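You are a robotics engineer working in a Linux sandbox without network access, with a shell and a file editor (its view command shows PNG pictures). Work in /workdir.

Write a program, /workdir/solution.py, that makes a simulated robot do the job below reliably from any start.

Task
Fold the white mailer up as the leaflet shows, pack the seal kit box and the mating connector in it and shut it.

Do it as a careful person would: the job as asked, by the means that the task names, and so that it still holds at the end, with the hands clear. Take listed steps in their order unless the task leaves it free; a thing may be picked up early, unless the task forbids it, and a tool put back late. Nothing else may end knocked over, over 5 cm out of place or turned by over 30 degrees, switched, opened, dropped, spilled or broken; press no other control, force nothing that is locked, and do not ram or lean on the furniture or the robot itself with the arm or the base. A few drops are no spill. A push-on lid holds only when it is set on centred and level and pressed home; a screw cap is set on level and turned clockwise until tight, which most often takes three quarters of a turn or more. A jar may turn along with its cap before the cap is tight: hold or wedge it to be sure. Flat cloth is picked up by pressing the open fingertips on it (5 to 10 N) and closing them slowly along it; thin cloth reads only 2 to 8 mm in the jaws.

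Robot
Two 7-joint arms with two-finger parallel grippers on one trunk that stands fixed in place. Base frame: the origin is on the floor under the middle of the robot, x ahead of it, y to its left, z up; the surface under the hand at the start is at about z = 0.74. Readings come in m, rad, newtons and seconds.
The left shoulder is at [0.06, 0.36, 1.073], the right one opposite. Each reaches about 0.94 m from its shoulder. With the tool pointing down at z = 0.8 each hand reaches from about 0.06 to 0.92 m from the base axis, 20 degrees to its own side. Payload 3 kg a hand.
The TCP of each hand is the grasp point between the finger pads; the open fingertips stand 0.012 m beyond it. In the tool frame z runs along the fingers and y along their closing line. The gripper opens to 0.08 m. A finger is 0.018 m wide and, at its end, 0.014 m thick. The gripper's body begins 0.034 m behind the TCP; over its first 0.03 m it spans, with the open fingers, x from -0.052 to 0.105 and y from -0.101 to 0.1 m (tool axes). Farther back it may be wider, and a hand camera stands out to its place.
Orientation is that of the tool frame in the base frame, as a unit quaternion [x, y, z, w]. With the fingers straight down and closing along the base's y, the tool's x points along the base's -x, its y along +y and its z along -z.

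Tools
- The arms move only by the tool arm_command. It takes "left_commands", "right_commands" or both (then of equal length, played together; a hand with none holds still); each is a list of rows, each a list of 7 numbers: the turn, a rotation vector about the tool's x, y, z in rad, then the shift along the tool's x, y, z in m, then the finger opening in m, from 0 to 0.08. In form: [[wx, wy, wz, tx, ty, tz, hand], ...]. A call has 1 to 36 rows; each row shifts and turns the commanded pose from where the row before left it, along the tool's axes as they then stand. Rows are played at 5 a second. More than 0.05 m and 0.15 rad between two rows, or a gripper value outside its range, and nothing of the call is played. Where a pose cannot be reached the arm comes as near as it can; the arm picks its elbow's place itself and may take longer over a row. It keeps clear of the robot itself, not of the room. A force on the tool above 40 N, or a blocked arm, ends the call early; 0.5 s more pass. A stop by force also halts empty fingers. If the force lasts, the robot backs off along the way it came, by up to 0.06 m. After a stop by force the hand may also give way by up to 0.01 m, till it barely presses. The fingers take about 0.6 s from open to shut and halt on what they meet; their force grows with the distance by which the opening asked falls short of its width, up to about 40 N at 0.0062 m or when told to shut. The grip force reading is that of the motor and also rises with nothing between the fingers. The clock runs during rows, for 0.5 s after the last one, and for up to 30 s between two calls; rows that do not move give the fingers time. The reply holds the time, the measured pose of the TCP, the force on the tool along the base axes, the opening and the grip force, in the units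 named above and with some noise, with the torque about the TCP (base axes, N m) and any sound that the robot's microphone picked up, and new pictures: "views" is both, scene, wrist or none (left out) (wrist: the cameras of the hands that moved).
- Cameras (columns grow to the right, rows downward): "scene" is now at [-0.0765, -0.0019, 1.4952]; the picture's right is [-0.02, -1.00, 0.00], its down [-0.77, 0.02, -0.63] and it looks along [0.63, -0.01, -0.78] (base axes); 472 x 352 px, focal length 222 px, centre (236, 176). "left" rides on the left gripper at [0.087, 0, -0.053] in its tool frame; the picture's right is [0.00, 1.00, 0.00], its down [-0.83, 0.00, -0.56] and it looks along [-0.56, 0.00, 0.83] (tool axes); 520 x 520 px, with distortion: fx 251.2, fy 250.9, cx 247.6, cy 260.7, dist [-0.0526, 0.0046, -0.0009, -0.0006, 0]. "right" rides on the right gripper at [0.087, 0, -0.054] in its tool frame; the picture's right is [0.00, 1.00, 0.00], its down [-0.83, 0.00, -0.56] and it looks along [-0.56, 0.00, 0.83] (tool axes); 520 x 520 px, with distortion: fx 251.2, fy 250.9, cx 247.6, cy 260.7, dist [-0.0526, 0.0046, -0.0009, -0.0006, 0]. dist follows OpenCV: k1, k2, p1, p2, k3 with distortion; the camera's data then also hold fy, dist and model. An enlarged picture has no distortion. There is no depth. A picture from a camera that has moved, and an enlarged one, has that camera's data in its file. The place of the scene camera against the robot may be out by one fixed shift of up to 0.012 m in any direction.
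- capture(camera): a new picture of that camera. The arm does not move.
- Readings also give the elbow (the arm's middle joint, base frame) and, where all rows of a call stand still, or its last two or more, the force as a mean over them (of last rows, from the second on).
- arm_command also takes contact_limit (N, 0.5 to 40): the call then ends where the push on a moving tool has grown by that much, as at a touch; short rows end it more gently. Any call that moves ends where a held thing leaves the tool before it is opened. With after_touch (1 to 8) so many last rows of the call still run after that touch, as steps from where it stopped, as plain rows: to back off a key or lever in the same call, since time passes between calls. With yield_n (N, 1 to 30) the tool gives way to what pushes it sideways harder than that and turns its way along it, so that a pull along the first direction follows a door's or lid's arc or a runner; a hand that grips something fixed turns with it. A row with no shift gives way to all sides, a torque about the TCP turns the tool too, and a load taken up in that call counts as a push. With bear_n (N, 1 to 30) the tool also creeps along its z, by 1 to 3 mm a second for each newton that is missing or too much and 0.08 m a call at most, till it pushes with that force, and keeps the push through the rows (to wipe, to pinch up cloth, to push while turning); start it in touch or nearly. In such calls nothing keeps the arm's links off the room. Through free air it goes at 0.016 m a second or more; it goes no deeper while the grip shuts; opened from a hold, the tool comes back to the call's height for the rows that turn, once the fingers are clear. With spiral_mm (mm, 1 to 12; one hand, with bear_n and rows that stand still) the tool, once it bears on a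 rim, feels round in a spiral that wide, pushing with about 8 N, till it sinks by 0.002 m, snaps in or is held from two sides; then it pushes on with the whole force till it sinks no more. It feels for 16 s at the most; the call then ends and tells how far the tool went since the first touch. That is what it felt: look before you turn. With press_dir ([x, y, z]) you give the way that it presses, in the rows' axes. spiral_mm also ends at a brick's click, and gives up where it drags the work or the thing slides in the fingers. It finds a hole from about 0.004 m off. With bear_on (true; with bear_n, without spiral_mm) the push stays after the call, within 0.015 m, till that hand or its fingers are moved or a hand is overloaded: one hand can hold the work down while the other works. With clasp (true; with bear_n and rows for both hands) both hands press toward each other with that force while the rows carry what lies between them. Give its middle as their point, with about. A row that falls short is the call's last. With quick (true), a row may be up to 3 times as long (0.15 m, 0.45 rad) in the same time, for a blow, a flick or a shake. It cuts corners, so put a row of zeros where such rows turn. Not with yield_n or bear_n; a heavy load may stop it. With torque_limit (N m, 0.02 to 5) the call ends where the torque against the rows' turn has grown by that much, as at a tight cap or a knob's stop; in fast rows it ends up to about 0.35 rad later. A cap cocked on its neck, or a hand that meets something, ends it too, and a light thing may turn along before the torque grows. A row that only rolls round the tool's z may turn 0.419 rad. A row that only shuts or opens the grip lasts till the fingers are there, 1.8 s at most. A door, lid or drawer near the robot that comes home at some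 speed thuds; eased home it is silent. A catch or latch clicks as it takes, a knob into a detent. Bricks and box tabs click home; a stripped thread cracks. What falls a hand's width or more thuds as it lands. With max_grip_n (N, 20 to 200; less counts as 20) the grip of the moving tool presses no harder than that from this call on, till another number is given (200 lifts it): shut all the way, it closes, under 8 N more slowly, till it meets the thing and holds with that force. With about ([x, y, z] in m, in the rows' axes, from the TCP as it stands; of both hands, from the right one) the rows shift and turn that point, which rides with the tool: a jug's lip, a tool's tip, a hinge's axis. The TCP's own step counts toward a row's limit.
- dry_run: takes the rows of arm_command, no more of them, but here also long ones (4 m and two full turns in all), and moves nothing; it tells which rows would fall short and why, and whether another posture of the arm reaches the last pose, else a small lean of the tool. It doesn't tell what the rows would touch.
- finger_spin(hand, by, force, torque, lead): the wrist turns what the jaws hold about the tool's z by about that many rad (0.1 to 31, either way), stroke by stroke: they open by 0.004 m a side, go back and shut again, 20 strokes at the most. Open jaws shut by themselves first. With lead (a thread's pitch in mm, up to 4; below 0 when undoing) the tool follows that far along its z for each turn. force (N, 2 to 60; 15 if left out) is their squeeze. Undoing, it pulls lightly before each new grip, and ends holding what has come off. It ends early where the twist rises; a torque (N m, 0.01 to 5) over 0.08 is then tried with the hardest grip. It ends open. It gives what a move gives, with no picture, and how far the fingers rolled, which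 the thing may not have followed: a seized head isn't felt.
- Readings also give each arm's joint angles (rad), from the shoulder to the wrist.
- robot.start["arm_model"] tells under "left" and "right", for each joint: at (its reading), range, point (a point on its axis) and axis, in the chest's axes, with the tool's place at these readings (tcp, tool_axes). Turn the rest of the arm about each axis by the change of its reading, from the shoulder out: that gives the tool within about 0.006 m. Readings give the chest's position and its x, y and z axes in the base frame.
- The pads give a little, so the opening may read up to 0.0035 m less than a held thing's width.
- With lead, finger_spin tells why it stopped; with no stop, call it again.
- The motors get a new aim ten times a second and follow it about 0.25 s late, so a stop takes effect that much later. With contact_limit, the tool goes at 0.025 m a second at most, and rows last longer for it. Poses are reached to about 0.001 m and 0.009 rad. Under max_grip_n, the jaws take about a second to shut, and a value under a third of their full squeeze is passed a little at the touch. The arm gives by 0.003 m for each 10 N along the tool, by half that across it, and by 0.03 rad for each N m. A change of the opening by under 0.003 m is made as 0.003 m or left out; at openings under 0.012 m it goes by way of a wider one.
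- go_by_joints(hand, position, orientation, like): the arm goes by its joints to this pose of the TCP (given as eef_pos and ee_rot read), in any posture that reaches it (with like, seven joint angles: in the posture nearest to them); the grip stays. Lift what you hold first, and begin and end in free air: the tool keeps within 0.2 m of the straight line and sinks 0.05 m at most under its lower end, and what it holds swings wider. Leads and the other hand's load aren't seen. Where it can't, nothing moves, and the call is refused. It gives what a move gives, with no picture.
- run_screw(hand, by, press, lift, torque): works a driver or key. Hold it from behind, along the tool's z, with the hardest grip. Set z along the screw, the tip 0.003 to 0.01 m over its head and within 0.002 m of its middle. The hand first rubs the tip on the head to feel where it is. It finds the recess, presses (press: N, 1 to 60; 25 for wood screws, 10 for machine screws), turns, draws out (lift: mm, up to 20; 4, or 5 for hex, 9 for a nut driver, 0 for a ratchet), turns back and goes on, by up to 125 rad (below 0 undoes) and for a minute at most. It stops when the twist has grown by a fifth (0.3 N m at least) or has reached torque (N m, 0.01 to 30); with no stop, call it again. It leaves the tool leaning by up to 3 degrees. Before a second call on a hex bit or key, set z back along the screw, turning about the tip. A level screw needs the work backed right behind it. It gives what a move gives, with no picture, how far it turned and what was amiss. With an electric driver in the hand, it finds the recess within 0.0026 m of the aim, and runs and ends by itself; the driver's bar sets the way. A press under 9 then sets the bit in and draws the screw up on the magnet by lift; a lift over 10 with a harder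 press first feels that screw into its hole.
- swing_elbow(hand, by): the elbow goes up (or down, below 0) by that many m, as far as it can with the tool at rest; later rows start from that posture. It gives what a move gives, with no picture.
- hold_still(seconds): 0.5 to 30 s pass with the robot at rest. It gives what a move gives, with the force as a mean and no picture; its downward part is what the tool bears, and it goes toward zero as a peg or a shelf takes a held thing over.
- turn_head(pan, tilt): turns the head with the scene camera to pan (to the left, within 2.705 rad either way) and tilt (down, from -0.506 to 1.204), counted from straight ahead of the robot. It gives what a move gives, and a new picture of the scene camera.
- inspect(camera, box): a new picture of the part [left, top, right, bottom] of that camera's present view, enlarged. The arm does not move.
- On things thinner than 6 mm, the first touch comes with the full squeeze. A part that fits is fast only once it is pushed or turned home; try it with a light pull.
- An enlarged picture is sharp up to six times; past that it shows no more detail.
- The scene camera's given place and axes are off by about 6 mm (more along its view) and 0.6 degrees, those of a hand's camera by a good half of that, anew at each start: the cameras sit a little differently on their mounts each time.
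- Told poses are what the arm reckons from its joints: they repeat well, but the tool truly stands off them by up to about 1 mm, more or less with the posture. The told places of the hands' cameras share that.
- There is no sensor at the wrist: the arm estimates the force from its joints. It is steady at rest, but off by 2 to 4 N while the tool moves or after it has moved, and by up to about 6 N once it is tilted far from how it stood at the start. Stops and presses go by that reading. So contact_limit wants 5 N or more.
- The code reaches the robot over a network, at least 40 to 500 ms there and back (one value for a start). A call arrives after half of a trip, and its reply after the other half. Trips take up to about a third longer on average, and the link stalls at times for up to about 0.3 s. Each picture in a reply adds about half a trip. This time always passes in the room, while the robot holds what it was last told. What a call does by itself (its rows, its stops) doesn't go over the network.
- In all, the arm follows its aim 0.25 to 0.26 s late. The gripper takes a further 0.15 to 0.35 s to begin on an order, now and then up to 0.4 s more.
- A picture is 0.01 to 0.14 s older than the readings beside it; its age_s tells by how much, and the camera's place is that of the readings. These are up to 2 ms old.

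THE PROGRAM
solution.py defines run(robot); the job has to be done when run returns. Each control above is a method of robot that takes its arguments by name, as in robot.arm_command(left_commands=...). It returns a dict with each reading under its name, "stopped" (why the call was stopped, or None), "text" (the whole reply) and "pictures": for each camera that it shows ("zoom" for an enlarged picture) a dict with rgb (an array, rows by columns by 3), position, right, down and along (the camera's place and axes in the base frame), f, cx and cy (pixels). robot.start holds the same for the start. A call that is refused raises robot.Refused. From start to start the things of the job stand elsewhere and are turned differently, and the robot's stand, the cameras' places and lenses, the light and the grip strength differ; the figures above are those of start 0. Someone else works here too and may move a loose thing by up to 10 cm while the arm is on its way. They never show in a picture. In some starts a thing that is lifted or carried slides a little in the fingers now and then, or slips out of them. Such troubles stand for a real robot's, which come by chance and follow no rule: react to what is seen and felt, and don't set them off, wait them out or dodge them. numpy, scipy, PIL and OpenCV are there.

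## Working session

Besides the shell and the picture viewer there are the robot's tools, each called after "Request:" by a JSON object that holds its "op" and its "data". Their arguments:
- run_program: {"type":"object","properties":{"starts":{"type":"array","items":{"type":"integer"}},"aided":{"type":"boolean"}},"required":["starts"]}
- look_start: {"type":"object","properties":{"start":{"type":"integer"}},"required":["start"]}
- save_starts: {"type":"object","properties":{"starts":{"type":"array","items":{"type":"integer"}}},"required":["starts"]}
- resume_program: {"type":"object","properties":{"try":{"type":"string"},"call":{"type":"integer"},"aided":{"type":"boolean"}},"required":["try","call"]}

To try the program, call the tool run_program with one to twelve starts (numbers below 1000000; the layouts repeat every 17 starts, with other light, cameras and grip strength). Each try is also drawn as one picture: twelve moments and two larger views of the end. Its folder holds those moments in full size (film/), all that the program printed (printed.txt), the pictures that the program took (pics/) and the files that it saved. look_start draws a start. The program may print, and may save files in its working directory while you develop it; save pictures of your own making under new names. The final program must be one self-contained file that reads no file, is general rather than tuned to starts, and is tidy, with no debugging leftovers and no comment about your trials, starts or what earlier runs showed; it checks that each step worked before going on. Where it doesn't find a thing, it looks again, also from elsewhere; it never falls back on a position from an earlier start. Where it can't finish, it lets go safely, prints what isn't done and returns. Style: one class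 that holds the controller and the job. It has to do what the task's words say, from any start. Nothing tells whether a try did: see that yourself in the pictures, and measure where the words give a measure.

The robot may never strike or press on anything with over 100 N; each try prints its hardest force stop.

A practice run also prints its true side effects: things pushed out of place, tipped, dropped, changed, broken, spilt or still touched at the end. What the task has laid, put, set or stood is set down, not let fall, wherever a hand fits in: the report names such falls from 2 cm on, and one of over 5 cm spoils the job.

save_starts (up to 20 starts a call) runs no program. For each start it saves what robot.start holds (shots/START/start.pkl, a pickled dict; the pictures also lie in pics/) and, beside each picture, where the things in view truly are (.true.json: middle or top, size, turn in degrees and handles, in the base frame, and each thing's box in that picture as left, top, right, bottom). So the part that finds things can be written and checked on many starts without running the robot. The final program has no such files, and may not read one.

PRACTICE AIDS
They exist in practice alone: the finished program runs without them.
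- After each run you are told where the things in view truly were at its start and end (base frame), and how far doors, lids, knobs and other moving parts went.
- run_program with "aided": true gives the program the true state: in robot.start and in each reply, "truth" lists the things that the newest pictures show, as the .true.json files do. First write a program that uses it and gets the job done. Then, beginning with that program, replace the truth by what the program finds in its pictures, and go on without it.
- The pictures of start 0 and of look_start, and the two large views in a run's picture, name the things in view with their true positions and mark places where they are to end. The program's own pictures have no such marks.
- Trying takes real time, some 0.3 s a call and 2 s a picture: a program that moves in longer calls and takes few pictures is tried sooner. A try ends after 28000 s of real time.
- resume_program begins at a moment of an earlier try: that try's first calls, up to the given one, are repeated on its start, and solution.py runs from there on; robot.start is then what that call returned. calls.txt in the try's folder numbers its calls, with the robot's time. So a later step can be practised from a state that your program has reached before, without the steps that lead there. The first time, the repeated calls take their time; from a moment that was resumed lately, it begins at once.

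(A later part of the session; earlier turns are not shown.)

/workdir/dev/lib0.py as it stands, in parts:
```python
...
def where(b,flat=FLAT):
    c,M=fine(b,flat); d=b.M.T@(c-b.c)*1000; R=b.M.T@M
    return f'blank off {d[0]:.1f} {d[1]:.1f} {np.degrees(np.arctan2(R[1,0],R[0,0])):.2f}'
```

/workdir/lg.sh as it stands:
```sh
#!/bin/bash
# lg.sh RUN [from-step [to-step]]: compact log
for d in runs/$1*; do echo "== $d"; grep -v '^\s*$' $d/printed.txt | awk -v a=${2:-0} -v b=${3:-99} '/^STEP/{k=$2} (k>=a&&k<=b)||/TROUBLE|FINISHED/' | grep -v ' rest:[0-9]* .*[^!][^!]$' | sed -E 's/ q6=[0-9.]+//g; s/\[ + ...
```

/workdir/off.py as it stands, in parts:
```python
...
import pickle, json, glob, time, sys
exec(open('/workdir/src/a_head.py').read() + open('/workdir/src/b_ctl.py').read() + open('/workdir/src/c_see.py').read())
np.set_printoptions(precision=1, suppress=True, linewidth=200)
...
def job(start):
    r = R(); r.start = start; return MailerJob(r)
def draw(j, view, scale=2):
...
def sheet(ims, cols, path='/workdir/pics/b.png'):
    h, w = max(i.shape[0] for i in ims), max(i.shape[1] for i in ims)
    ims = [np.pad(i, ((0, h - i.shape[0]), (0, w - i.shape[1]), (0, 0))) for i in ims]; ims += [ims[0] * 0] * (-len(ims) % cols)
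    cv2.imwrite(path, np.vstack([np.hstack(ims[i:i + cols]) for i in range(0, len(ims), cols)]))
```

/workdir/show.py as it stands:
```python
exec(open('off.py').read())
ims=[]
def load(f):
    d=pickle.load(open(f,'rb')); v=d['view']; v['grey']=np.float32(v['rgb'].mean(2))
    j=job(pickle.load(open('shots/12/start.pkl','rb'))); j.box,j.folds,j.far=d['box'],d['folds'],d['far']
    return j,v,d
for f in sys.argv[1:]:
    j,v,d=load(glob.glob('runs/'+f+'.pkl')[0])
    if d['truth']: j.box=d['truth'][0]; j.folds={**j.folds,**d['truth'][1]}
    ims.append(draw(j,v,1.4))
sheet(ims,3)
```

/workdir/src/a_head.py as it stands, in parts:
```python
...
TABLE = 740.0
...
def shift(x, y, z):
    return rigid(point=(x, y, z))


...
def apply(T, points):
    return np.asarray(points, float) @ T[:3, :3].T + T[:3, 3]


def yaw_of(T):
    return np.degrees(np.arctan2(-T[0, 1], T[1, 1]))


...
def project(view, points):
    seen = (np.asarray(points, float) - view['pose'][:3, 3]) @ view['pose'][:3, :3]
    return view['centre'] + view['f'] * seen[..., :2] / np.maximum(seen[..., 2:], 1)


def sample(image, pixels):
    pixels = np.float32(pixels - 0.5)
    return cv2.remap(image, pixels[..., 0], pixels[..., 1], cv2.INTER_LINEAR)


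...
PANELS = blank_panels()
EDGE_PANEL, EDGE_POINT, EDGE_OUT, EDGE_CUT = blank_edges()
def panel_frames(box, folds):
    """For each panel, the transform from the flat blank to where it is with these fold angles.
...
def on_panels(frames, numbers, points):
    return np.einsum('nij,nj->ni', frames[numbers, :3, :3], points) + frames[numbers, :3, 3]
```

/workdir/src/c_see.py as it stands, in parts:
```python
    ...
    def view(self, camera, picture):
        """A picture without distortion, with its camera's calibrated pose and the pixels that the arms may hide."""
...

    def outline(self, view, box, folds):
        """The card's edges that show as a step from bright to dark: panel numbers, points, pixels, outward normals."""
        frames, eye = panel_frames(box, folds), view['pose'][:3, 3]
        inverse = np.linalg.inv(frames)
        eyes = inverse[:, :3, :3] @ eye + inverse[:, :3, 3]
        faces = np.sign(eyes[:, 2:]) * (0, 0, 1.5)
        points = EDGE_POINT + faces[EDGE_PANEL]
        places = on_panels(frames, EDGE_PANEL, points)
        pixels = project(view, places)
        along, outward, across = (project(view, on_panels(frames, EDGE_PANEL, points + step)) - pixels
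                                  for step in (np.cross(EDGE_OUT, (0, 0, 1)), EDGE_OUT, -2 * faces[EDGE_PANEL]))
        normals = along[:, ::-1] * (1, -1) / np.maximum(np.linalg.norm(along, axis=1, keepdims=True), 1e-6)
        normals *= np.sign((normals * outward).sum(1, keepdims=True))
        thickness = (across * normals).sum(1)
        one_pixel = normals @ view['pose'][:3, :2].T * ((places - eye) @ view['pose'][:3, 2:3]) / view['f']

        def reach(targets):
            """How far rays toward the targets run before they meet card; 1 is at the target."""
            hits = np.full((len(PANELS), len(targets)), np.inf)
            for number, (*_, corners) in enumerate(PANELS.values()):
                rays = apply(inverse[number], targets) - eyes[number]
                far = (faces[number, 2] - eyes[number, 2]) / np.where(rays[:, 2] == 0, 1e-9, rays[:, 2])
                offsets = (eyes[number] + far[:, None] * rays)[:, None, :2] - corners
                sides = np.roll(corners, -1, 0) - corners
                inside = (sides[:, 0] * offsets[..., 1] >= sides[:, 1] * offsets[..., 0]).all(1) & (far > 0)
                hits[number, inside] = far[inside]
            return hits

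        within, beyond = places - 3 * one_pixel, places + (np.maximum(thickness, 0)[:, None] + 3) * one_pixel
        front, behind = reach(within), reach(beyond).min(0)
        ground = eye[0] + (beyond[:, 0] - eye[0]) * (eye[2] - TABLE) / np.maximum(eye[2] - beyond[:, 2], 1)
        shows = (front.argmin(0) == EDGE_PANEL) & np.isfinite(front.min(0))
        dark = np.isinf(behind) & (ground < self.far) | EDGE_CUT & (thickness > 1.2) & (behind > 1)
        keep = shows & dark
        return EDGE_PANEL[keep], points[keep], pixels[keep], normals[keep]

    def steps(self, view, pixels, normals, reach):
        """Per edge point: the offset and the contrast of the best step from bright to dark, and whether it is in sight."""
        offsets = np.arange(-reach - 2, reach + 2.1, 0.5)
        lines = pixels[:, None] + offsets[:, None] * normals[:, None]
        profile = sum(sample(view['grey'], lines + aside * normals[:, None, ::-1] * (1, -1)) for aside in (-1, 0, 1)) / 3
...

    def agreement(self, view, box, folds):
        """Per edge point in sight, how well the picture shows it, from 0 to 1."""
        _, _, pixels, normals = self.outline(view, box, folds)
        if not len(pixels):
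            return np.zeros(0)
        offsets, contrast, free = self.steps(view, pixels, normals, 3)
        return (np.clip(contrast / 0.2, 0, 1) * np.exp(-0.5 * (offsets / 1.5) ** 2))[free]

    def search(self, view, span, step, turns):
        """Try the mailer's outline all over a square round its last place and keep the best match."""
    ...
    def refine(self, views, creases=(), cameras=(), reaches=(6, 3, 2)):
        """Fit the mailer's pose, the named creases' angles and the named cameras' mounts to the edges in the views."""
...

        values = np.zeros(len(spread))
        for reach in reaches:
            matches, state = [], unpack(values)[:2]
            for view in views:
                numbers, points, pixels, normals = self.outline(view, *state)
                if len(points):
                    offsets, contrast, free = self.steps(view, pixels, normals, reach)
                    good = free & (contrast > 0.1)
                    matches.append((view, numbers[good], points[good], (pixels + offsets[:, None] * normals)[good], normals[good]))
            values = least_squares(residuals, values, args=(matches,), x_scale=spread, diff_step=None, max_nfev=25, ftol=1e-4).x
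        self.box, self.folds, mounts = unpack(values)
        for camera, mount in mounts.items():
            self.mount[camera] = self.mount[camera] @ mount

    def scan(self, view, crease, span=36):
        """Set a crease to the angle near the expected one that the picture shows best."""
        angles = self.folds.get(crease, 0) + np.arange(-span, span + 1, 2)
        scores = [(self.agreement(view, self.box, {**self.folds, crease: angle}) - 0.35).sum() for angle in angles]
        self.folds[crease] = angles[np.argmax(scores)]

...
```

View /workdir/pics/a.png

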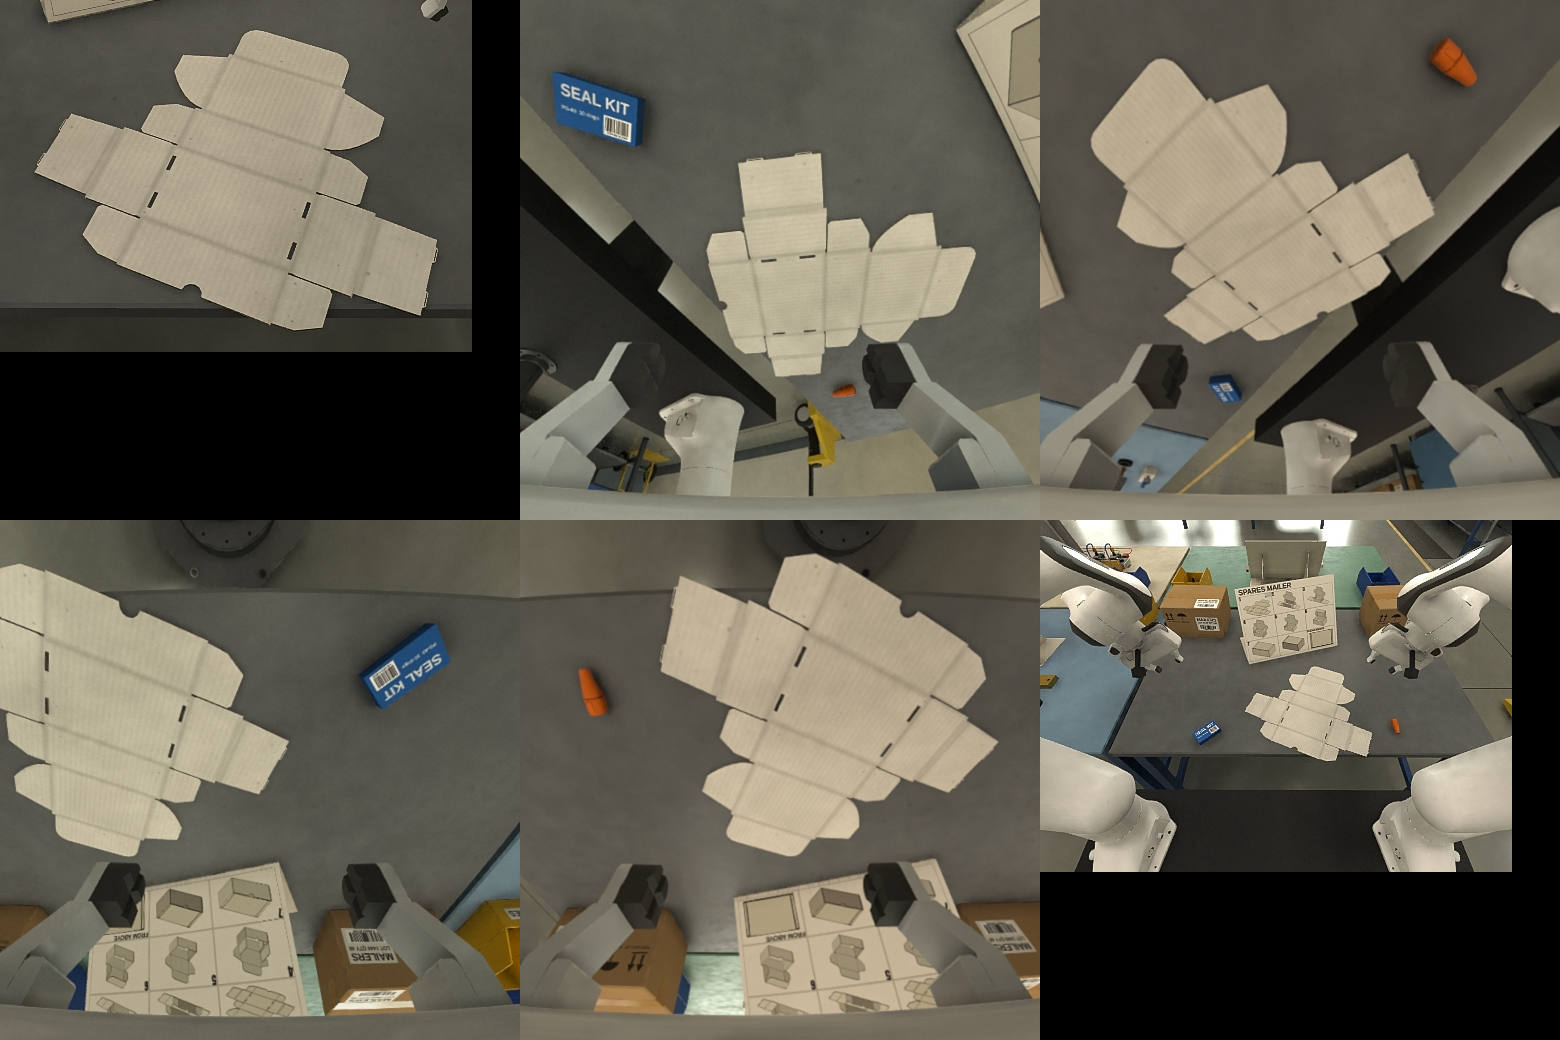

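```bash
cd /workdir && cat > t4.py <<'E'
exec(open('off.py').read())
from PIL import Image
d='runs/059_start1'
st=pickle.load(open('shots/1/start.pkl','rb'))
j=job(st)
L=pickle.load(open(d+'/look02.pkl','rb'))
j.box=L['box']
def pic(n):
    p=json.load(open(f'{d}/pics/{n}.json')); p['rgb']=np.array(Image.open(f'{d}/pics/{n}.png').convert('RGB')); return p
print(json.load(open(f'{d}/pics/008_left.json')))
views=[]
for n,c in (('005_zoom','scene'),('008_left','left'),('009_right','right'),('012_left','left'),('013_right','right')):
    p=pic(n)
    j.arm_mask=lambda v: np.zeros(v['grey'].shape,np.uint8)
    views.append(j.view(c,p))
j.refine(views,cameras=list(j.mount),reaches=(20,10,5,3,2))
print([round(j.agreement(v,j.box,{}).mean(),2) for v in views], j.box[:3,3])
sheet([draw(j,v,1) for v in views],3)
E
python3 t4.py
```

```text
{'position': [0.5114, 0.1575, 1.0557], 'right': [0.8639, -0.5036, 0.0003], 'down': [-0.4163, -0.7136, 0.5635], 'along': [-0.2836, -0.487, -0.8261], 'f': 251.2, 'cx': 247.6, 'cy': 260.7, 'fy': 250.9, 'dist': [-0.0526, 0.0046, -0.0009, -0.0006, 0], 'model': 'radial', 'age_s': 0.106}
[np.float64(0.96), np.float64(0.96), np.float64(0.93), np.float64(0.77), np.float64(0.95)] [ 402.9 -111.9  740. ]
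```

View /workdir/pics/b.png

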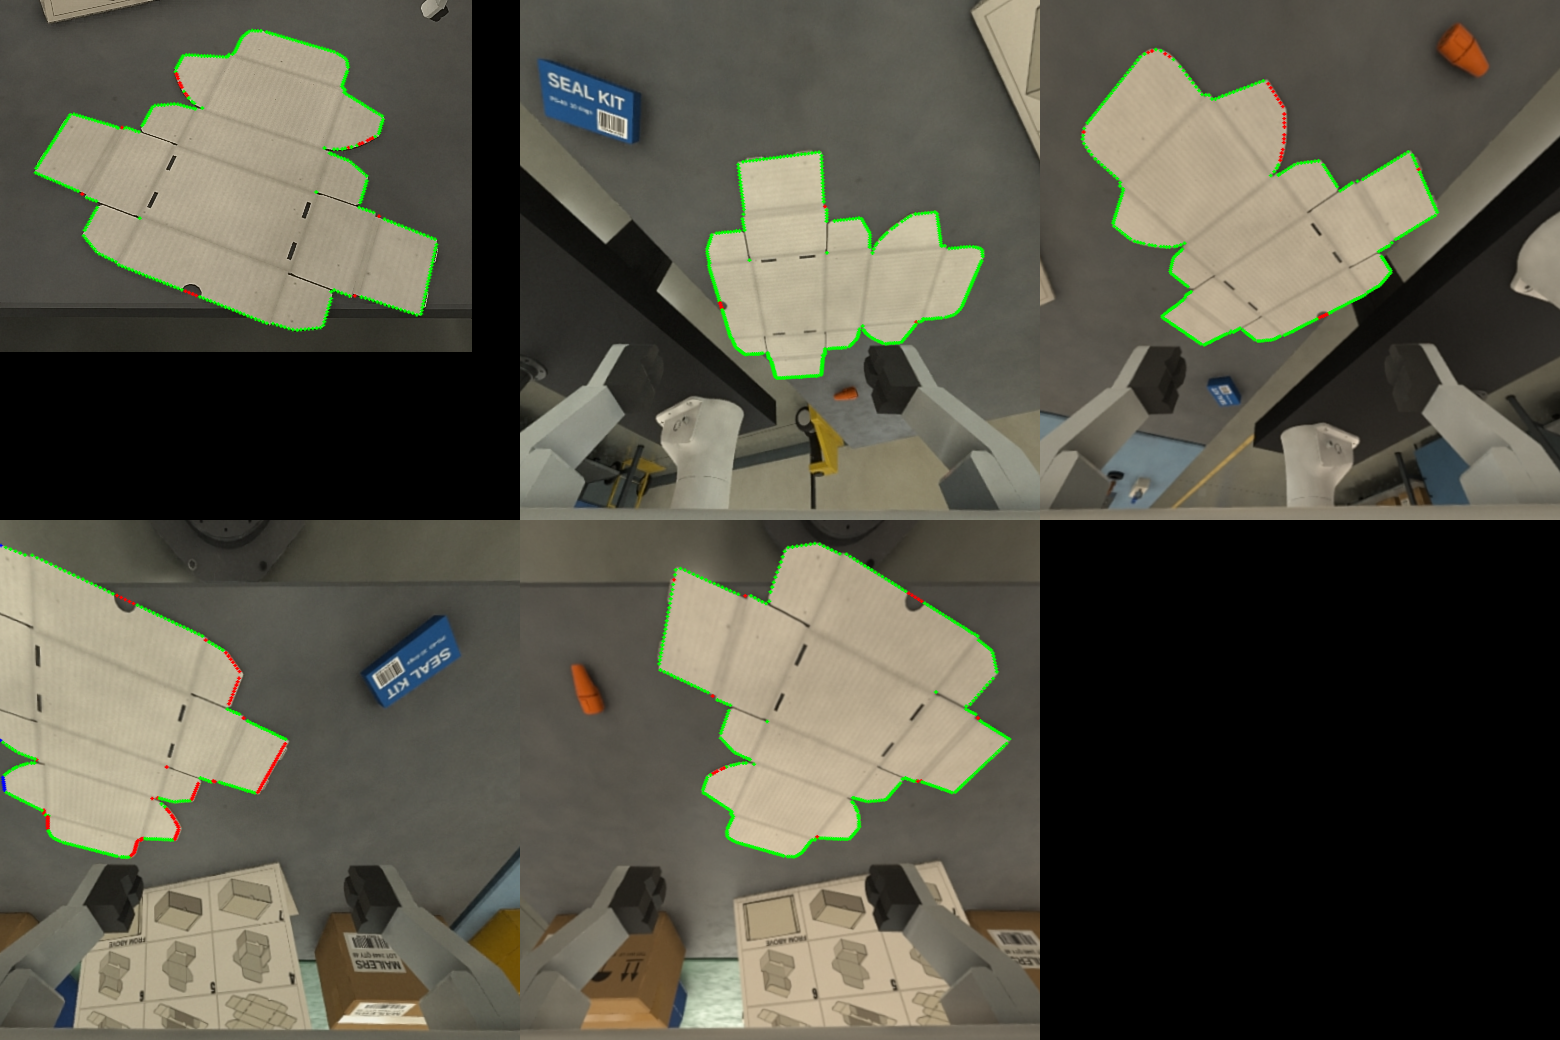

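```bash
cd /workdir && for s in 2 5 6 14; do W=170 ./lg.sh 059_start$s 3 3 | sed -n '1p;5,10p'; done; W=330 ./lg.sh 059_start6 2 2 | head -8; grep -n '#44' runs/059_start6/printed.txt | cut -c200-600; sed -n 40,50p runs/059_start6/calls.txt | cut -c1-200
```

```text
== runs/059_start2
 #51 [100] fold_front_wall:638 r: e=[1 0 1] F=[1 1 0] g=79.4 z=3.0 l: e=[-3 -1 11] F=[2 3 23] g=79.7 z=9.7 | off(0.6,-0.2,-0.5)
 #52 [101] fold_front_wall:639 r: e=[0 -5 1] F=[0 -11 2] g=80.0 z=2.7 | off(0.5,0.8,-0.5)
 #53 [104] fold_front_wall:641 r: e=[0 -6 1] F=[3 -13 6] g=80.0 z=86.8 | bw=28 fw=14 off(0.3,10.8,-0.4) tilt=29
 #54 [109] fold_front_wall:643 r: e=[0 0 0] F=[0 -1 0] g=79.4 z=39.6 | bw=7 off(0.3,4.5,-0.6) tilt=7
 #55 [111] fold_front_wall:644 r: e=[0 0 0] F=[0 -1 -2] g=79.6 z=81.2 | bw=19 off(0.2,7.4,-0.7) tilt=19
 #56 [114] fold_front_wall:646 r: e=[0 -1 0] F=[0 -2 -1] g=2.8 z=88.5 | bw=31 fw=5 off(0.2,6.9,-0.2) tilt=31
== runs/059_start5
 #63 [123] fold_front_wall:638 l: e=[0 0 1] F=[0 1 0] g=79.6 z=3.3 r: e=[-3 -1 10] F=[1 0 26] g=79.9 z=9.4 | off(1.5,-1.4,0.1)
 #64 [125] fold_front_wall:639 l: e=[0 -5 1] F=[1 -10 2] g=79.9 z=2.6 | off(1.4,2.2,0.3)
 #65 [128] fold_front_wall:641 l: e=[-1 -3 1] F=[-2 -1 0] g=79.6 z=86.9 | bw=11 fw=6 off(1.3,3.6,0.0) tilt=11
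 #66 [132] fold_front_wall:643 l: e=[0 -1 0] F=[-1 -3 0] g=79.6 z=39.4 | bw=5 fw=5 off(1.1,3.2,-0.3) tilt=5
 #67 [134] fold_front_wall:644 l: e=[0 0 0] F=[-1 -1 -2] g=79.6 z=81.2 | bw=17 fw=8 off(1.3,5.6,0.0) tilt=17
 #68 [137] fold_front_wall:646 l: e=[0 -1 1] F=[0 -3 -2] g=2.5 z=89.2 | bw=31 fw=6 off(1.1,5.0,-0.1) tilt=31
== runs/059_start6
 #72 [148] fold_front_wall:638 r: e=[0 0 1] F=[-1 -1 2] g=79.5 z=2.8 l: e=[-2 0 10] F=[2 0 26] g=79.6 z=9.0 | off(-0.6,0.5,-0.3)
 #73 [149] fold_front_wall:639 r: e=[0 -5 0] F=[0 -13 4] g=80.0 z=2.5 | off(-0.6,0.5,-0.3)
 #74 [152] fold_front_wall:641 r: e=[0 -4 1] F=[1 -13 6] g=80.0 z=86.0 | bw=26 fw=22 off(-0.3,9.8,-0.1) tilt=26
 #75 [157] fold_front_wall:643 r: e=[-1 1 0] F=[0 0 1] g=79.5 z=39.1 | bw=6 fw=7 off(-0.5,4.4,-0.3) tilt=6
 #76 [160] fold_front_wall:644 r: e=[0 0 -1] F=[0 0 1] g=79.6 z=80.6 | bw=16 fw=10 off(-0.4,6.5,-0.3) tilt=17
 #77 [163] fold_front_wall:646 r: e=[0 -1 0] F=[-1 -2 3] g=2.7 z=88.4 | bw=30 fw=7 off(-0.7,6.2,-0.3) tilt=31
== runs/059_start14
 #57 [96] fold_front_wall:638 l: e=[0 0 1] F=[0 -1 2] g=79.9 z=3.3 r: e=[-2 -1 10] F=[2 3 23] g=79.9 z=8.9 | off(0,1.4,-0.1)
 #58 [98] fold_front_wall:639 l: e=[0 -5 1] F=[0 -12 5] g=79.9 z=2.9 | off(0,1.4,-0.1)
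 #59 [101] fold_front_wall:641 l: e=[0 -4 1] F=[1 -10 6] g=79.9 z=86.7 | bw=26 fw=20 off(0.3,10.4,0.4) tilt=27
 #60 [105] fold_front_wall:643 l: e=[0 -1 0] F=[1 -1 3] g=79.9 z=39.3 | bw=5 fw=5 off(0.1,4.7,0) tilt=5
 #61 [107] fold_front_wall:644 l: e=[0 0 1] F=[2 0 1] g=79.9 z=82.0 | bw=17 fw=8 off(0.5,7.1,0.3) tilt=17
 #62 [110] fold_front_wall:646 l: e=[0 -2 0] F=[1 -4 2] g=2.7 z=89.0 | bw=30 fw=8 off(0.3,6.6,0.2) tilt=31
== runs/059_start6
STEP 2 lay_out [] call 41 t=74
#42 look3 lay_out moved=0.1 at=[379.5 -89.1] -73 off(0.1,0.8,-0.1) | 
 #43 [79] lay_out:599 l: e=[0 0 0] F=[0 -1 0] g=0.0 z=10.3 r: e=[1 0 -1] F=[-2 2 0] g=0.0 z=9.6 q=[0.3 0.4 0.4 2.6 1.6 0.1 -2.5] | off(0.1,0.8,0.1)
 #44 [81] lay_out:600 l: e=[0 0 0] F=[0 -3 1] g=0.0 z=5.4 q=[0.4 0.6 0.3 2.3 0.4 0.1 -1.3] r: e=[0 0 0] F=[-2 -1 3] g=9.7 z=5.6 q=[0.3 0.4 0.4 2.6 1.6 0.1 -2.5] | off(0.2,1.7,-1.9) !! stopped in row 8 (right hand): the force on the tool passed its limit at 40 N (the readings are from after the stop); the commanded pose is now th
 #45 [82] lift:609 l: e=[0 1 -1] F=[1 -2 0] g=0.0 z=54.5 r: e=[0 0 0] F=[0 0 -1] g=0.0 z=55.3 | off(0.2,1.7,-1.9)
#51 look6 lay_out moved=158.4 at=[380.5 -88.9] -71 off(0.3,0.7,0.1) | 
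 #52 [96] lay_out:599 l: e=[-1 0 -1] F=[1 -2 0] g=0.0 z=9.9 r: e=[0 0 0] F=[1 1 -1] g=0.0 z=10.4 q=[0.3 0.4 0.4 2.6 1.6 0.1 -2.5] | off(0.3,0.7,0.0)
) !! stopped in row 8 (right hand): the force on the tool passed its limit at 40 N (the readings are from after the stop); the commanded pose is now the measured one
40 73.5 s arm_command
41 73.8 s inspect
42 74.2 s inspect
43 78.8 s arm_command
44 81.0 s arm_command
45 82.5 s arm_command
46 86.2 s arm_command
47 86.5 s inspect
48 87.1 s capture
49 87.8 s inspect
50 88.3 s capture
```

```bash
cd /workdir && W=170 ./lg.sh 059_start5 7 7 | head -22; W=170 ./lg.sh 059_start14 1 1 | head -24; grep -h 'left the tool' runs/05[789]*/printed.txt | cut -c1-110; cat dry.py; grep -n 'def \|^class' dev/model.py
```

```text
== runs/059_start5
STEP 7 pack ['seal kit box'] call 167 t=533
#168 spot seal kit box scene [535.6 420.6] [5.6 -1.4 3.3] (0.749, 0, ([-403.1, -7.7]))
 #169 [535] pick:810 l: e=[0 -1 1] F=[-1 1 -1] g=79.9 z=201.3 | off(-1.5,-2.0,0.4)
 #170 [537] hand_views:319 l: e=[0 -2 1] F=[1 1 0] g=79.9 z=85.9 | off(-1.5,-2.0,0.4)
#171 spot seal kit box left [536.4 422.1] [6.4 0.1 0.3] (0.749, 0, ([-403.1, -7.7]))
 #172 [539] pick:822 l: e=[0 -2 1] F=[-1 1 0] g=79.9 z=33.1 | off(-1.5,-2.0,0.4)
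 #173 [540] pick:823 l: e=[-1 -3 1] F=[0 1 0] g=79.9 z=8.1 | off(-1.5,-2.0,0.4)
 #174 [544] pick:824 l: e=[-1 -3 1] F=[0 1 0] g=46.4 z=8.1 | off(-1.5,-2.0,0.4)
 #175 [546] pick:826 l: e=[-1 -3 1] F=[0 1 -1] g=46.4 z=33.1 | off(-1.5,-2.0,0.4)
 #176 [547] pack:850 l: e=[0 0 0] F=[0 1 -1] g=41.8 z=35.2 | bw=89 fw=89 off(-1.3,-2.0,0.4) !! stopped in row 6 (left hand): the held thing left the tool; the commanded p
#177 look14 pack moved=0.7 at=[534.7 19. ] -90 off(-1.2,-1.7,0.2) | bw=89 fw=89
 #178 [553] put:835 l: e=[0 0 0] F=[-1 1 -1] g=0.7 z=31.9 | bw=89 fw=89 off(-1.2,-1.7,0.2)
 #179 [554] put:836 l: e=[0 0 0] F=[0 2 0] g=0.7 z=22.1 | bw=89 fw=89 off(-1.2,-1.7,0.2)
 #180 [556] put:837 l: e=[0 -1 0] F=[-1 2 0] g=49.7 z=22.0 | bw=89 fw=89 off(-1.2,-1.7,0.2)
 #181 [558] lift:609 l: e=[-1 0 0] F=[0 0 0] g=49.7 z=117.0 | bw=89 fw=89 off(-1.2,-1.7,0.2)
#182 spot seal kit box left None None (0.749, 0, ([-327.9, -15.8]))
 #183 [560] pack:856 l: e=[0 0 -1] F=[1 1 0] g=49.7 z=146.8 | bw=89 fw=89 off(-1.2,-1.7,0.2)
#185 look15 pack moved=0.7 at=[535.1 19.1] -90 off(-1.3,-2.1,0.4) | 
#187 spot seal kit box scene [525.4 344.9] [5.4 -2.1 3. ] (0.749, 0, ([-327.8, -17.2]))
 #188 [564] pick:810 l: e=[-1 0 0] F=[-1 0 -1] g=79.6 z=199.7 | off(-1.3,-2.1,0.4)
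 #189 [566] hand_views:319 l: e=[0 0 0] F=[0 0 2] g=79.6 z=85.0 | fw=89 off(-1.2,-2.1,0.4)
== runs/059_start14
STEP 1 clear_space [] call 13 t=18
#14 spot seal kit box scene [541.8 385. ] [1.8 -0. 1.3] (0.749, 0, ([158.4, -169. ]))
 #15 [21] pick:810 l: e=[-1 -1 0] F=[0 1 2] g=79.9 z=200.2 | off(-0.7,0.4,0.1)
 #16 [23] hand_views:319 l: e=[-1 0 0] F=[-2 0 2] g=79.9 z=84.9 | off(-0.7,0.4,0.1)
#17 spot seal kit box left [544.3 387.1] [4.3 2.1 0.5] (0.749, 0, ([158.4, -169. ]))
 #18 [24] pick:822 l: e=[-1 -1 0] F=[-1 1 1] g=79.9 z=31.9 | off(-0.7,0.4,0.1)
 #19 [26] pick:823 l: e=[-1 0 0] F=[-1 0 2] g=79.9 z=6.5 | off(-0.7,0.4,0.1)
 #20 [28] pick:824 l: e=[-1 0 0] F=[-1 0 2] g=46.7 z=6.5 | off(-0.7,0.4,0.1)
 #21 [29] pick:826 l: e=[-1 0 0] F=[1 -1 1] g=46.7 z=32.2 | off(-0.7,0.4,0.1)
 #22 [31] put:835 l: e=[0 0 0] F=[-2 0 1] g=31.6 z=32.2 | off(-0.7,0.4,0.1) !! stopped in row 5 (left hand): the held thing left the tool; the commanded pose is now the m
 #23 [33] put:837 l: e=[0 0 0] F=[-2 0 1] g=55.1 z=32.2 | off(-0.7,0.4,0.1)
 #24 [34] lift:609 l: e=[0 1 0] F=[0 1 1] g=55.1 z=127.3 | off(-0.6,0.3,0.2)
#26 spot seal kit box scene [500.1 450.4] [3.1 0.4 4.5] (0.749, 0, ([232.1, -194.3]))
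#27 spot mating connector scene [609.1 -209.1] [-0.9 5.9 -4.8] (0.75, 0, ([-262.6, 264.2]))
 #28 [39] pick:810 r: e=[0 0 0] F=[0 2 -2] g=54.0 z=199.7 | off(-0.6,0.3,0.2)
 #29 [41] hand_views:319 r: e=[0 0 0] F=[-1 1 -2] g=54.0 z=84.8 | off(-0.8,0.1,0.4)
#30 spot mating connector right [612.9 -208.7] [2.9 6.3 0.4] (0.75, 0, ([-262.6, 264.2]))
 #31 [42] pick:822 r: e=[-1 0 0] F=[0 1 0] g=54.0 z=31.5 | off(-0.8,0.1,0.4)
 #32 [44] pick:823 r: e=[0 0 -1] F=[-1 0 0] g=54.0 z=3.8 | off(-0.8,0.1,0.4)
 #33 [46] pick:824 r: e=[0 0 -1] F=[-1 0 0] g=20.0 z=3.8 | off(-0.8,0.1,0.4)
 #34 [48] pick:826 r: e=[0 0 -1] F=[0 0 -4] g=20.0 z=28.8 | off(-0.8,0.1,0.4)
 #35 [50] put:835 r: e=[0 0 -1] F=[0 1 -1] g=20.0 z=28.8 | off(-0.7,0.4,0.1)
 #36 [52] put:836 r: e=[0 0 0] F=[-1 2 -1] g=20.0 z=4.5 | off(-0.7,0.4,0.1)
  #98 [323] fold_side_wall:767 r: e=[0 0 0] F=[-2  0  2] g=26.8 z=31.5 q6=0.5 | bw=78 fw=88 t+=64 off(1.2,0.2,
  #176 [525] put:835 l: e=[0 0 0] F=[1 0 1] g=25.8 z=41.0 | bw=89 fw=89 i+=100 t+=79 t-=92 w-=93 off(80.5,8.4,
  #22 [31] put:835 l: e=[0 0 0] F=[-2  0  1] g=31.6 z=32.2 |  off(-0.7,0.4,0.1) !! stopped in row 5 (left hand
  #138 [474] fold_side_wall:769 l: e=[0 0 0] F=[-1 -1  1] g=25.9 z=31.8 | bw=90 fw=88 i+=55 t+=99 off(0.9,-0.1
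  #154 [504] fold_side_wall:769 l: e=[0 0 0] F=[1 1 0] g=27.4 z=30.2 | bw=90 fw=88 i+=55 t+=99 off(-0.1,-0.5,-
  #176 [547] pack:850 l: e=[0 0 0] F=[ 0  1 -1] g=41.8 z=35.2 | bw=89 fw=89 off(-1.3,-2.0,0.4) !! stopped in r
  #120 [389] fold_side_wall:769 r: e=[0 0 0] F=[1 0 0] g=27.1 z=32.3 | bw=78 fw=88 i+=93 t+=62 off(0.0,1.3,-0.
"""Kinematic dry run with stubbed vision."""
import sys; sys.path.insert(0,'dev')
import model as M, pickle
exec(''.join(open(f'src/{n}.py').read() for n in ('a_head','b_ctl','c_see','d_job')))
np.set_printoptions(precision=1, suppress=True, linewidth=200)
class Fake:
    def __init__(s):
        s.start=dict(M.START); s.st=dict(s.start); s.log=[]; s.t=0; s.n=0
        s.P={h:rigid(Rotation.from_quat(s.st[h+'_ee_rot']).as_matrix(),1000*np.array(s.st[h+'_eef_pos'])) for h in SIDE}
        s.g={h:80 for h in SIDE}
    def arm_command(s,**k):
        f=sys._getframe(2); s.n+=1
        for i in range(len(k.get('left_commands') or k['right_commands'])):
            for h in SIDE:
                if h+'_commands' in k:
                    r=np.array(k[h+'_commands'][i]); assert np.linalg.norm(r[:3])<=.15 and np.linalg.norm(r[3:6])<=.05,(f.f_lineno,r); assert 0<=r[6]<=.08,r
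                    s.P[h]=s.P[h]@rigid(spin(np.degrees(r[:3])),1000*r[3:6]); s.g[h]=r[6]*1000
            s.t+=.2; s.log.append((f.f_code.co_name,f.f_lineno,dict(s.P),dict(s.g),[h for h in SIDE if h+'_commands' in k],s.job.box,dict(s.job.folds)))
        s.st=dict(s.st,text='click click' if 'bear_n' in k else '',stopped=None)
        for h in SIDE:
            s.st[h+'_eef_pos']=s.P[h][:3,3]/1000; s.st[h+'_ee_rot']=Rotation.from_matrix(s.P[h][:3,:3]).as_quat(); s.st[h+'_opening']=max(s.g[h],s.width)/1000
            s.st[h+'_joint angles']=np.array(REST_JOINTS)
        return s.st
    def hold_still(s,seconds): s.t+=seconds; return s.st
class Dry(MailerJob):
    def look(s,*c,**k): return 0
    def check_grip(s,*a): pass
    def capture(s,c): return None
    def find(s,name): s.robot.width=ITEMS[name]['size'][1]; return s.where[name]
    def spot(s,v,name,h=0): s.robot.width=ITEMS[name]['size'][1]; return (s.box[:3,3],0) if h else s.where[name]
def dry(edge,far,x,y,yaw):
    r=Fake(); j=r.job=Dry(r); r.width=0; j.edge,j.far=edge,far; j.box=rigid(turn('z',yaw),(x,y,TABLE))
    j.where={'seal kit box':(np.array((edge+150,380,TABLE)),0),'mating connector':(np.array((edge+150,-360,TABLE)),0)}
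    j.rest(*SIDE); j.lay_out(); j.fold_front_wall(); j.fold_back_wall(); j.fold_side("left"); j.fold_side("right")
    for n in ITEMS: j.pack(n)
    r.width=0; j.fold_flaps(); j.folds["lid"]=0; j.lower_lid(); j.shut()
    return r
if __name__=='__main__':
  for case in ((230,700,390,-50,-113),(480,970,650,-100,45)):
    r=dry(*case); print(case,'time',round(r.t),'calls',r.n)
    S={}; q={h:np.array(REST_JOINTS) for h in SIDE}
    for i,(fn,ln,P,g,hands,box,folds) in enumerate(r.log):
        if i%2: continue
        d=S.setdefault(fn,dict(low=0,leaf=1e9,hh=1e9,ik=0,q6=9,q4=0))
        pts={h:M.hand_points(P[h],g[h]) for h in SIDE}
        for h in hands:
            p=pts[h]; low=p[p[:,2]<TABLE+28]
            if len(low): d['low']=max(d['low'],np.abs(low[:,1]).max())
            u=p[p[:,2]<TABLE+275]
            if len(u): d['leaf']=min(d['leaf'],(case[1]+(u[:,2]-TABLE)*.3-u[:,0]).min())
            if fn=='rest': q[h]=np.array(REST_JOINTS); continue
            q[h],e,_=M.ik(h,P[h],q[h]); d['ik']=max(d['ik'],e); d['q6']=min(d['q6'],q[h][5]); d['q4']=max(d['q4'],q[h][3])
        n,lo,hi=M.boxes(g['left']); d['hh']=min(d['hh'],M.sdist(apply(np.linalg.inv(P['left']),pts['right']),lo,hi).min())
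    for k,d in S.items(): print(f'  {k:22s}',{a:round(float(b),2 if a in('ik','q6','q4') else 0) for a,b in d.items()})
5:def _panels():
23:def frames(ang):
30:def _samples(poly, step=3):
39:def cloud(ang):
42:def boxes(gap):
50:def sdist(P, lo, hi):
53:def corners(lo, hi):
55:def hand_points(T, gap):
61:def clear(T, gap, C, limit=12):
70:def show(tag, T, gap, ang, other=None, limit=10):
80:def fk(h, q):
86:def ik(h, W, q):
```

```bash
cd /workdir && python3 show.py '059_start14/look06' '059_start14/look07' '059_start14/look08' '059_start14/look10' '059_start14/look18' '059_start14/look20'
```

```text
(no output)
```

View /workdir/pics/b.png

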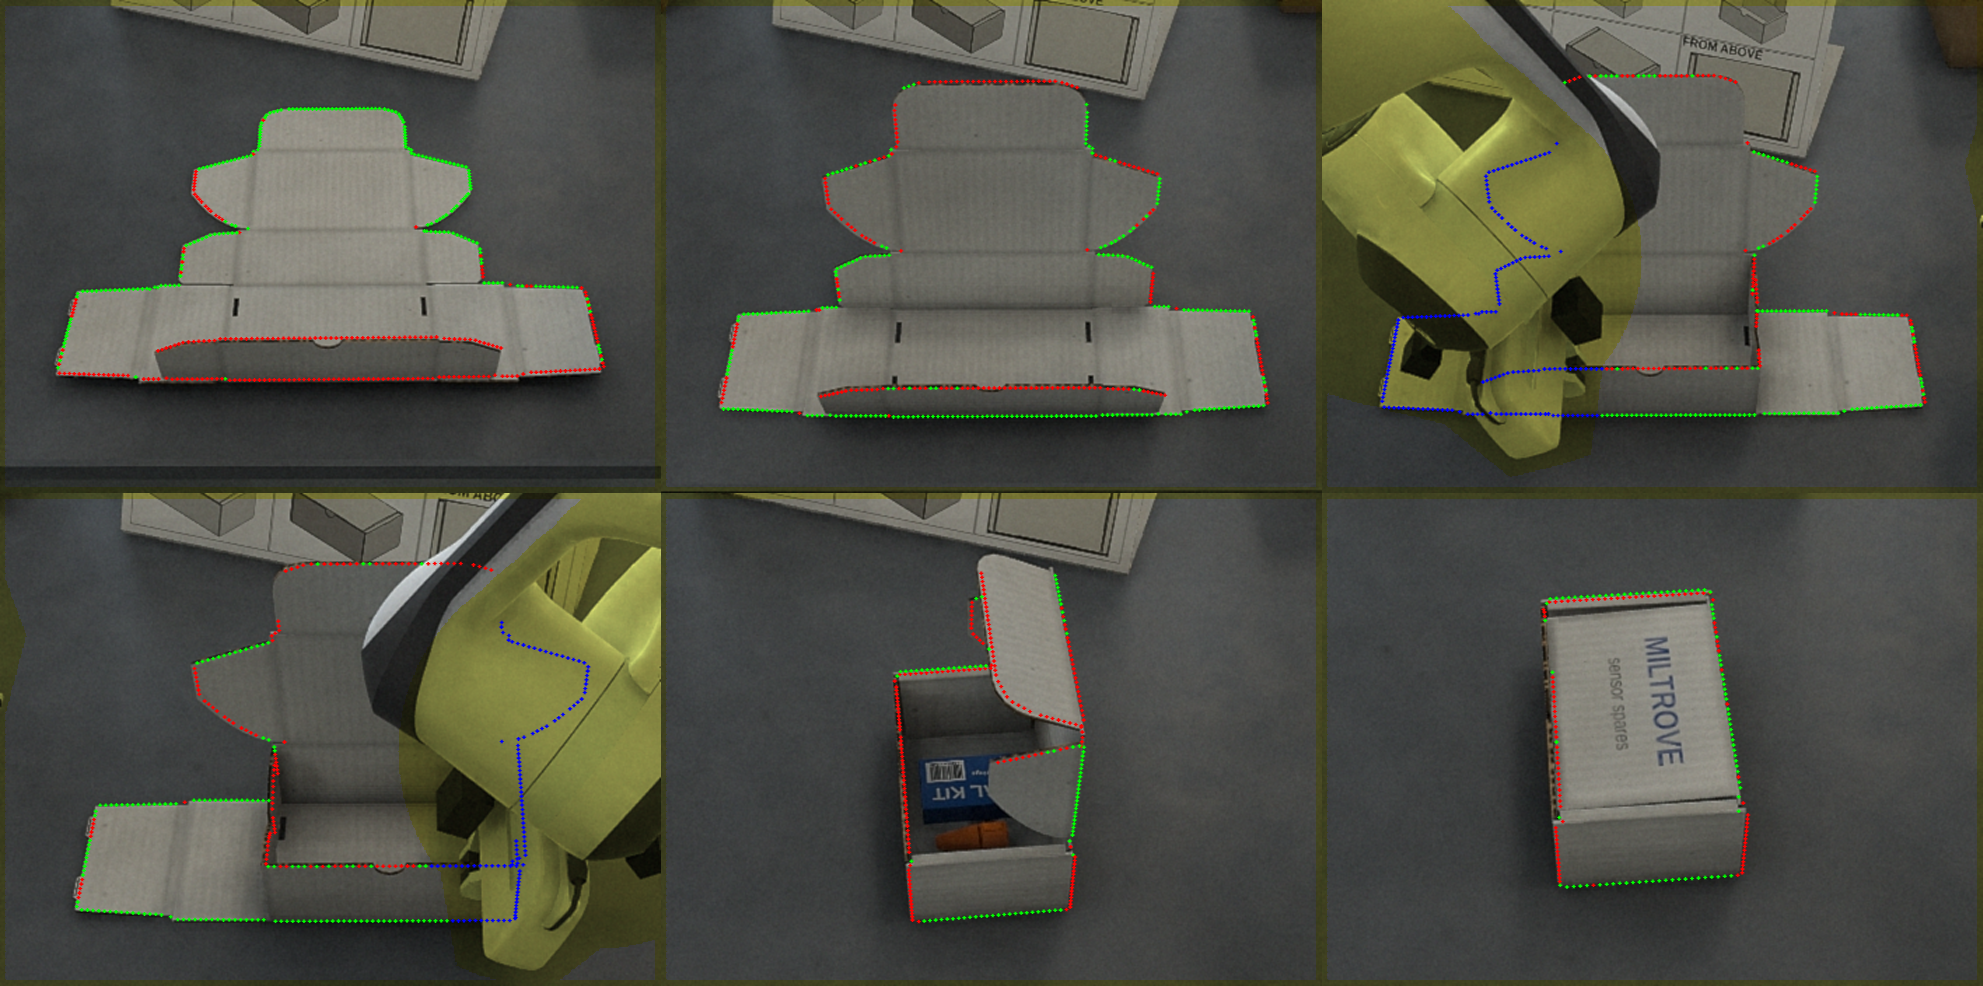

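```bash
cd /workdir && cp -r src src_059 && python3 - <<'E'
s=open('src/c_see.py').read()
a=s.index("    def outline(self, view, box, folds):"); b=s.index("    def agreement(")
new='''    def outline(self, view, box, folds):
        """The card's edges that should show: panel numbers, points, pixels, and normals from the bright side to the dark."""
        frames, eye = panel_frames(box, folds), view['pose'][:3, 3]
        inverse = np.linalg.inv(frames)
        eyes = inverse[:, :3, :3] @ eye + inverse[:, :3, 3]
        faces = np.sign(eyes[:, 2:]) * (0, 0, 1.5)
        points = EDGE_POINT + faces[EDGE_PANEL]
        places = on_panels(frames, EDGE_PANEL, points)
        pixels = project(view, places)
        along, outward, across = (project(view, on_panels(frames, EDGE_PANEL, points + step)) - pixels
                                  for step in (np.cross(EDGE_OUT, (0, 0, 1)), EDGE_OUT, -2 * faces[EDGE_PANEL]))
        normals = along[:, ::-1] * (1, -1) / np.maximum(np.linalg.norm(along, axis=1, keepdims=True), 1e-6)
        normals *= np.sign((normals * outward).sum(1, keepdims=True))
        thickness = np.maximum((across * normals).sum(1), 0)
        one_pixel = normals @ view['pose'][:3, :2].T * ((places - eye) @ view['pose'][:3, 2:3]) / view['f']

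        def reach(targets):
            """How far rays toward the targets run before they meet each panel; 1 is at the target."""
            hits = np.full((len(PANELS), len(targets)), np.inf)
            for number, (*_, corners) in enumerate(PANELS.values()):
                rays = apply(inverse[number], targets) - eyes[number]
                far = (faces[number, 2] - eyes[number, 2]) / np.where(rays[:, 2] == 0, 1e-9, rays[:, 2])
                offsets = (eyes[number] + far[:, None] * rays)[:, None, :2] - corners
                sides = np.roll(corners, -1, 0) - corners
                inside = (sides[:, 0] * offsets[..., 1] >= sides[:, 1] * offsets[..., 0]).all(1) & (far > 0)
                hits[number, inside] = far[inside]
            return hits

        within, beyond = places - 3 * one_pixel, places + (thickness[:, None] + 3) * one_pixel
        front, behind = reach(within), reach(beyond)
        ground = eye[0] + (beyond[:, 0] - eye[0]) * (eye[2] - TABLE) / np.maximum(eye[2] - beyond[:, 2], 1)
        shows = (front.argmin(0) == EDGE_PANEL) & np.isfinite(front.min(0))
        on_table, on_card = np.isinf(behind.min(0)), np.isfinite(behind.min(0)) & (behind.min(0) > 0.99)
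        light = frames[:, 2, 2] * np.sign(eyes[:, 2])
        lighter = light[EDGE_PANEL] - light[behind.argmin(0)]
        rises = on_card & EDGE_CUT & (lighter < -0.5)
        falls = on_table & (ground < self.far) | on_card & EDGE_CUT & (lighter > 0.5) | EDGE_CUT & (thickness > 1.2) & (behind.min(0) > 1)
        far_side = rises & (thickness > 0)
        points[far_side], pixels[far_side] = (EDGE_POINT - faces[EDGE_PANEL])[far_side], (pixels + across)[far_side]
        normals[rises] *= -1
        keep = shows & (rises | falls)
        return EDGE_PANEL[keep], points[keep], pixels[keep], normals[keep]

    def steps(self, view, pixels, normals, reach):
        """Per edge point: the offset and the contrast of the best step from bright to dark, and whether it is in sight."""
        offsets = np.arange(-reach - 2, reach + 2.1, 0.5)
        lines = pixels[:, None] + offsets[:, None] * normals[:, None]
        profile = np.mean([sample(view['grey'], lines + aside * normals[:, None, ::-1] * (1, -1)) for aside in range(-ASIDE, ASIDE + 1)], 0)
        profile = cv2.GaussianBlur(profile, (5, 1), 1.2)
        drop = profile[:, :-2] - profile[:, 2:]
        best = 3 + (drop * np.exp(-0.5 * (offsets[1:-1] / reach) ** 2))[:, 3:-3].argmax(1)
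        rows = np.arange(len(pixels))
        before, peak, after = (drop[rows, best + k] for k in (-1, 0, 1))
        fine = np.clip((after - before) / np.maximum(2 * (2 * peak - before - after), 1e-3), -1, 1)
        bright, dark = (profile[rows[:, None], best[:, None] + side] for side in (np.arange(-3, 1), np.arange(2, 6)))
        contrast = (bright.max(1) - dark.min(1)) / (profile[rows, best + 1] + 10)
        return offsets[best + 1] + fine / 2, contrast, sample(1 - view['hidden'], lines).all(1)

'''
s=s[:a]+new+s[b:]
s=s.replace("np.clip(contrast / 0.2, 0, 1)","np.clip(contrast / FULL, 0, 1)").replace("good = free & (contrast > 0.1)","good = free & (contrast > FULL / 2)")
open('src/c_see.py','w').write(s)
E
cat > ev.py <<'E'
"""ev.py [PATTERN] [k=v ...]: rerun the saved looks."""
import sys, os
os.environ['OMP_NUM_THREADS']='1'
exec(open('off.py').read())
cv2.setNumThreads(1)
ASIDE, FULL, VERB, WRONG = 2, 0.15, 0, 0
for a in sys.argv[2:]: exec(a)
START=pickle.load(open('shots/12/start.pkl','rb'))
def one(f):
    d=pickle.load(open(f,'rb')); v=d['view']; v['grey']=np.float32(v['rgb'].mean(2))
    if not d['truth'] or d['by'] in ('survey',): return None
    j=job(START); j.box,j.folds,j.far=d['box'],dict(d['folds']),d['far']; cre=d['creases']
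    if np.linalg.norm((d['truth'][0]-d['box'])[:3,3])>20: return None
    if WRONG: j.box=j.box@shift(*WRONG,0)
    j.close_up=lambda: v
    j.search(v,15,3,(-4,-2,0,2,4)); j.refine([v])
    for c in cre: j.scan(v,c)
    j.refine([v],cre,reaches=(3,2))
    D=np.linalg.inv(j.box)@d['truth'][0]; s=j.agreement(v,j.box,j.folds)
    T={**d['folds'],**d['truth'][1]}
    return f,d['by']+':'+','.join(cre),np.r_[D[:2,3],yaw_of(D)],s.mean(),len(s),{c:j.folds[c]-T.get(c,0) for c in cre}
if __name__=='__main__':
    from multiprocessing import Pool
    R=[r for r in Pool(2).map(one,sorted(glob.glob('runs/'+sys.argv[1]+'/look*.pkl'))) if r]
    G={}
    for r in R: G.setdefault(r[1],[]).append(r)
    for k,g in G.items():
        E=np.array([r[2] for r in g]); A=np.array([r[3] for r in g])
        print(f'{k[:44]:44s} n={len(g):2d} mean',E.mean(0),'max',np.abs(E).max(0),f'agree {A.min():.2f}..{A.max():.2f} pts {min(r[4] for r in g)}',*[f"{c}={np.round([r[5][c] for r in g]).astype(int)}" for c in g[0][5]])
E
time python3 ev.py '05[89]*'
```

```text
fold_side:back,front ear+,back ear+          n=10 mean [-0.2 -1.4  0.3] max [1.8 2.3 0.8] agree 0.65..0.90 pts 236 back=[  1 -10   1   0   1   0   1   0   1   0] front ear+=[ 1  1  1  2  1  2  1 10  1  2] back ear+=[ 2  6 11  0  1  1 11  1 13  0]
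fold_side:lid                                n=12 mean [-0.1 -0.8 -0. ] max [1.7 1.6 0.7] agree 0.67..0.82 pts 319 lid=[-2  0  1  1 -2  1 -2  1 -2  1 -2  0]
pack:                                        n=20 mean [-0.4 -0.9  0.1] max [1.6 2.1 0.4] agree 0.70..0.79 pts 293
fold_flaps:                                  n= 5 mean [ 0.1 -0.9 -0. ] max [1.6 2.1 0.4] agree 0.75..0.79 pts 300
fold_flaps:lid,tuck,wing+                    n= 5 mean [ 0.3 -1.1 -0.4] max [1.5 2.3 0.8] agree 0.72..0.76 pts 343 lid=[ 1  0 -1 -1  0] tuck=[ 1 -1 -1 -1 -2] wing+=[4 0 6 4 6]
fold_flaps:lid,tuck,wing+,wing-              n= 5 mean [ 0.5 -0.4  0.3] max [1.3 1.4 0.5] agree 0.74..0.76 pts 294 lid=[ 1 -1  0  0  0] tuck=[3 3 3 3 3] wing+=[  2 -34   2 -40 -36] wing-=[ 24 -36  22 -40   6]
shut:lid                                     n= 5 mean [ 1.2  0.5 -0.3] max [2.2 1.4 0.5] agree 0.69..0.82 pts 181 lid=[ 2 46 -4 -4  2]
lay_out:                                     n=16 mean [0.1 0.3 0. ] max [1.6 1.4 0.3] agree 0.95..0.96 pts 368
fold_front_wall:tip,front                    n= 4 mean [ 0.6 -0.   0.1] max [1.9 1.1 0.3] agree 0.94..0.96 pts 461 tip=[-1  0  0 -1] front=[0 0 0 0]
fold_back_wall:front,back,lid                n= 4 mean [ 0.3 -0.6  0. ] max [1.4 1.5 0.3] agree 0.89..0.91 pts 495 front=[0 0 0 0] back=[ 1 -1  0  0] lid=[1 2 2 2]
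lower_lid:lid                                n= 4 mean [ 0.7  1.3 -0.6] max [1.8 3.2 0.7] agree 0.74..0.75 pts 212 lid=[2 3 2 3]
real	0m25.287s
user	0m47.292s
sys	0m0.287s
```

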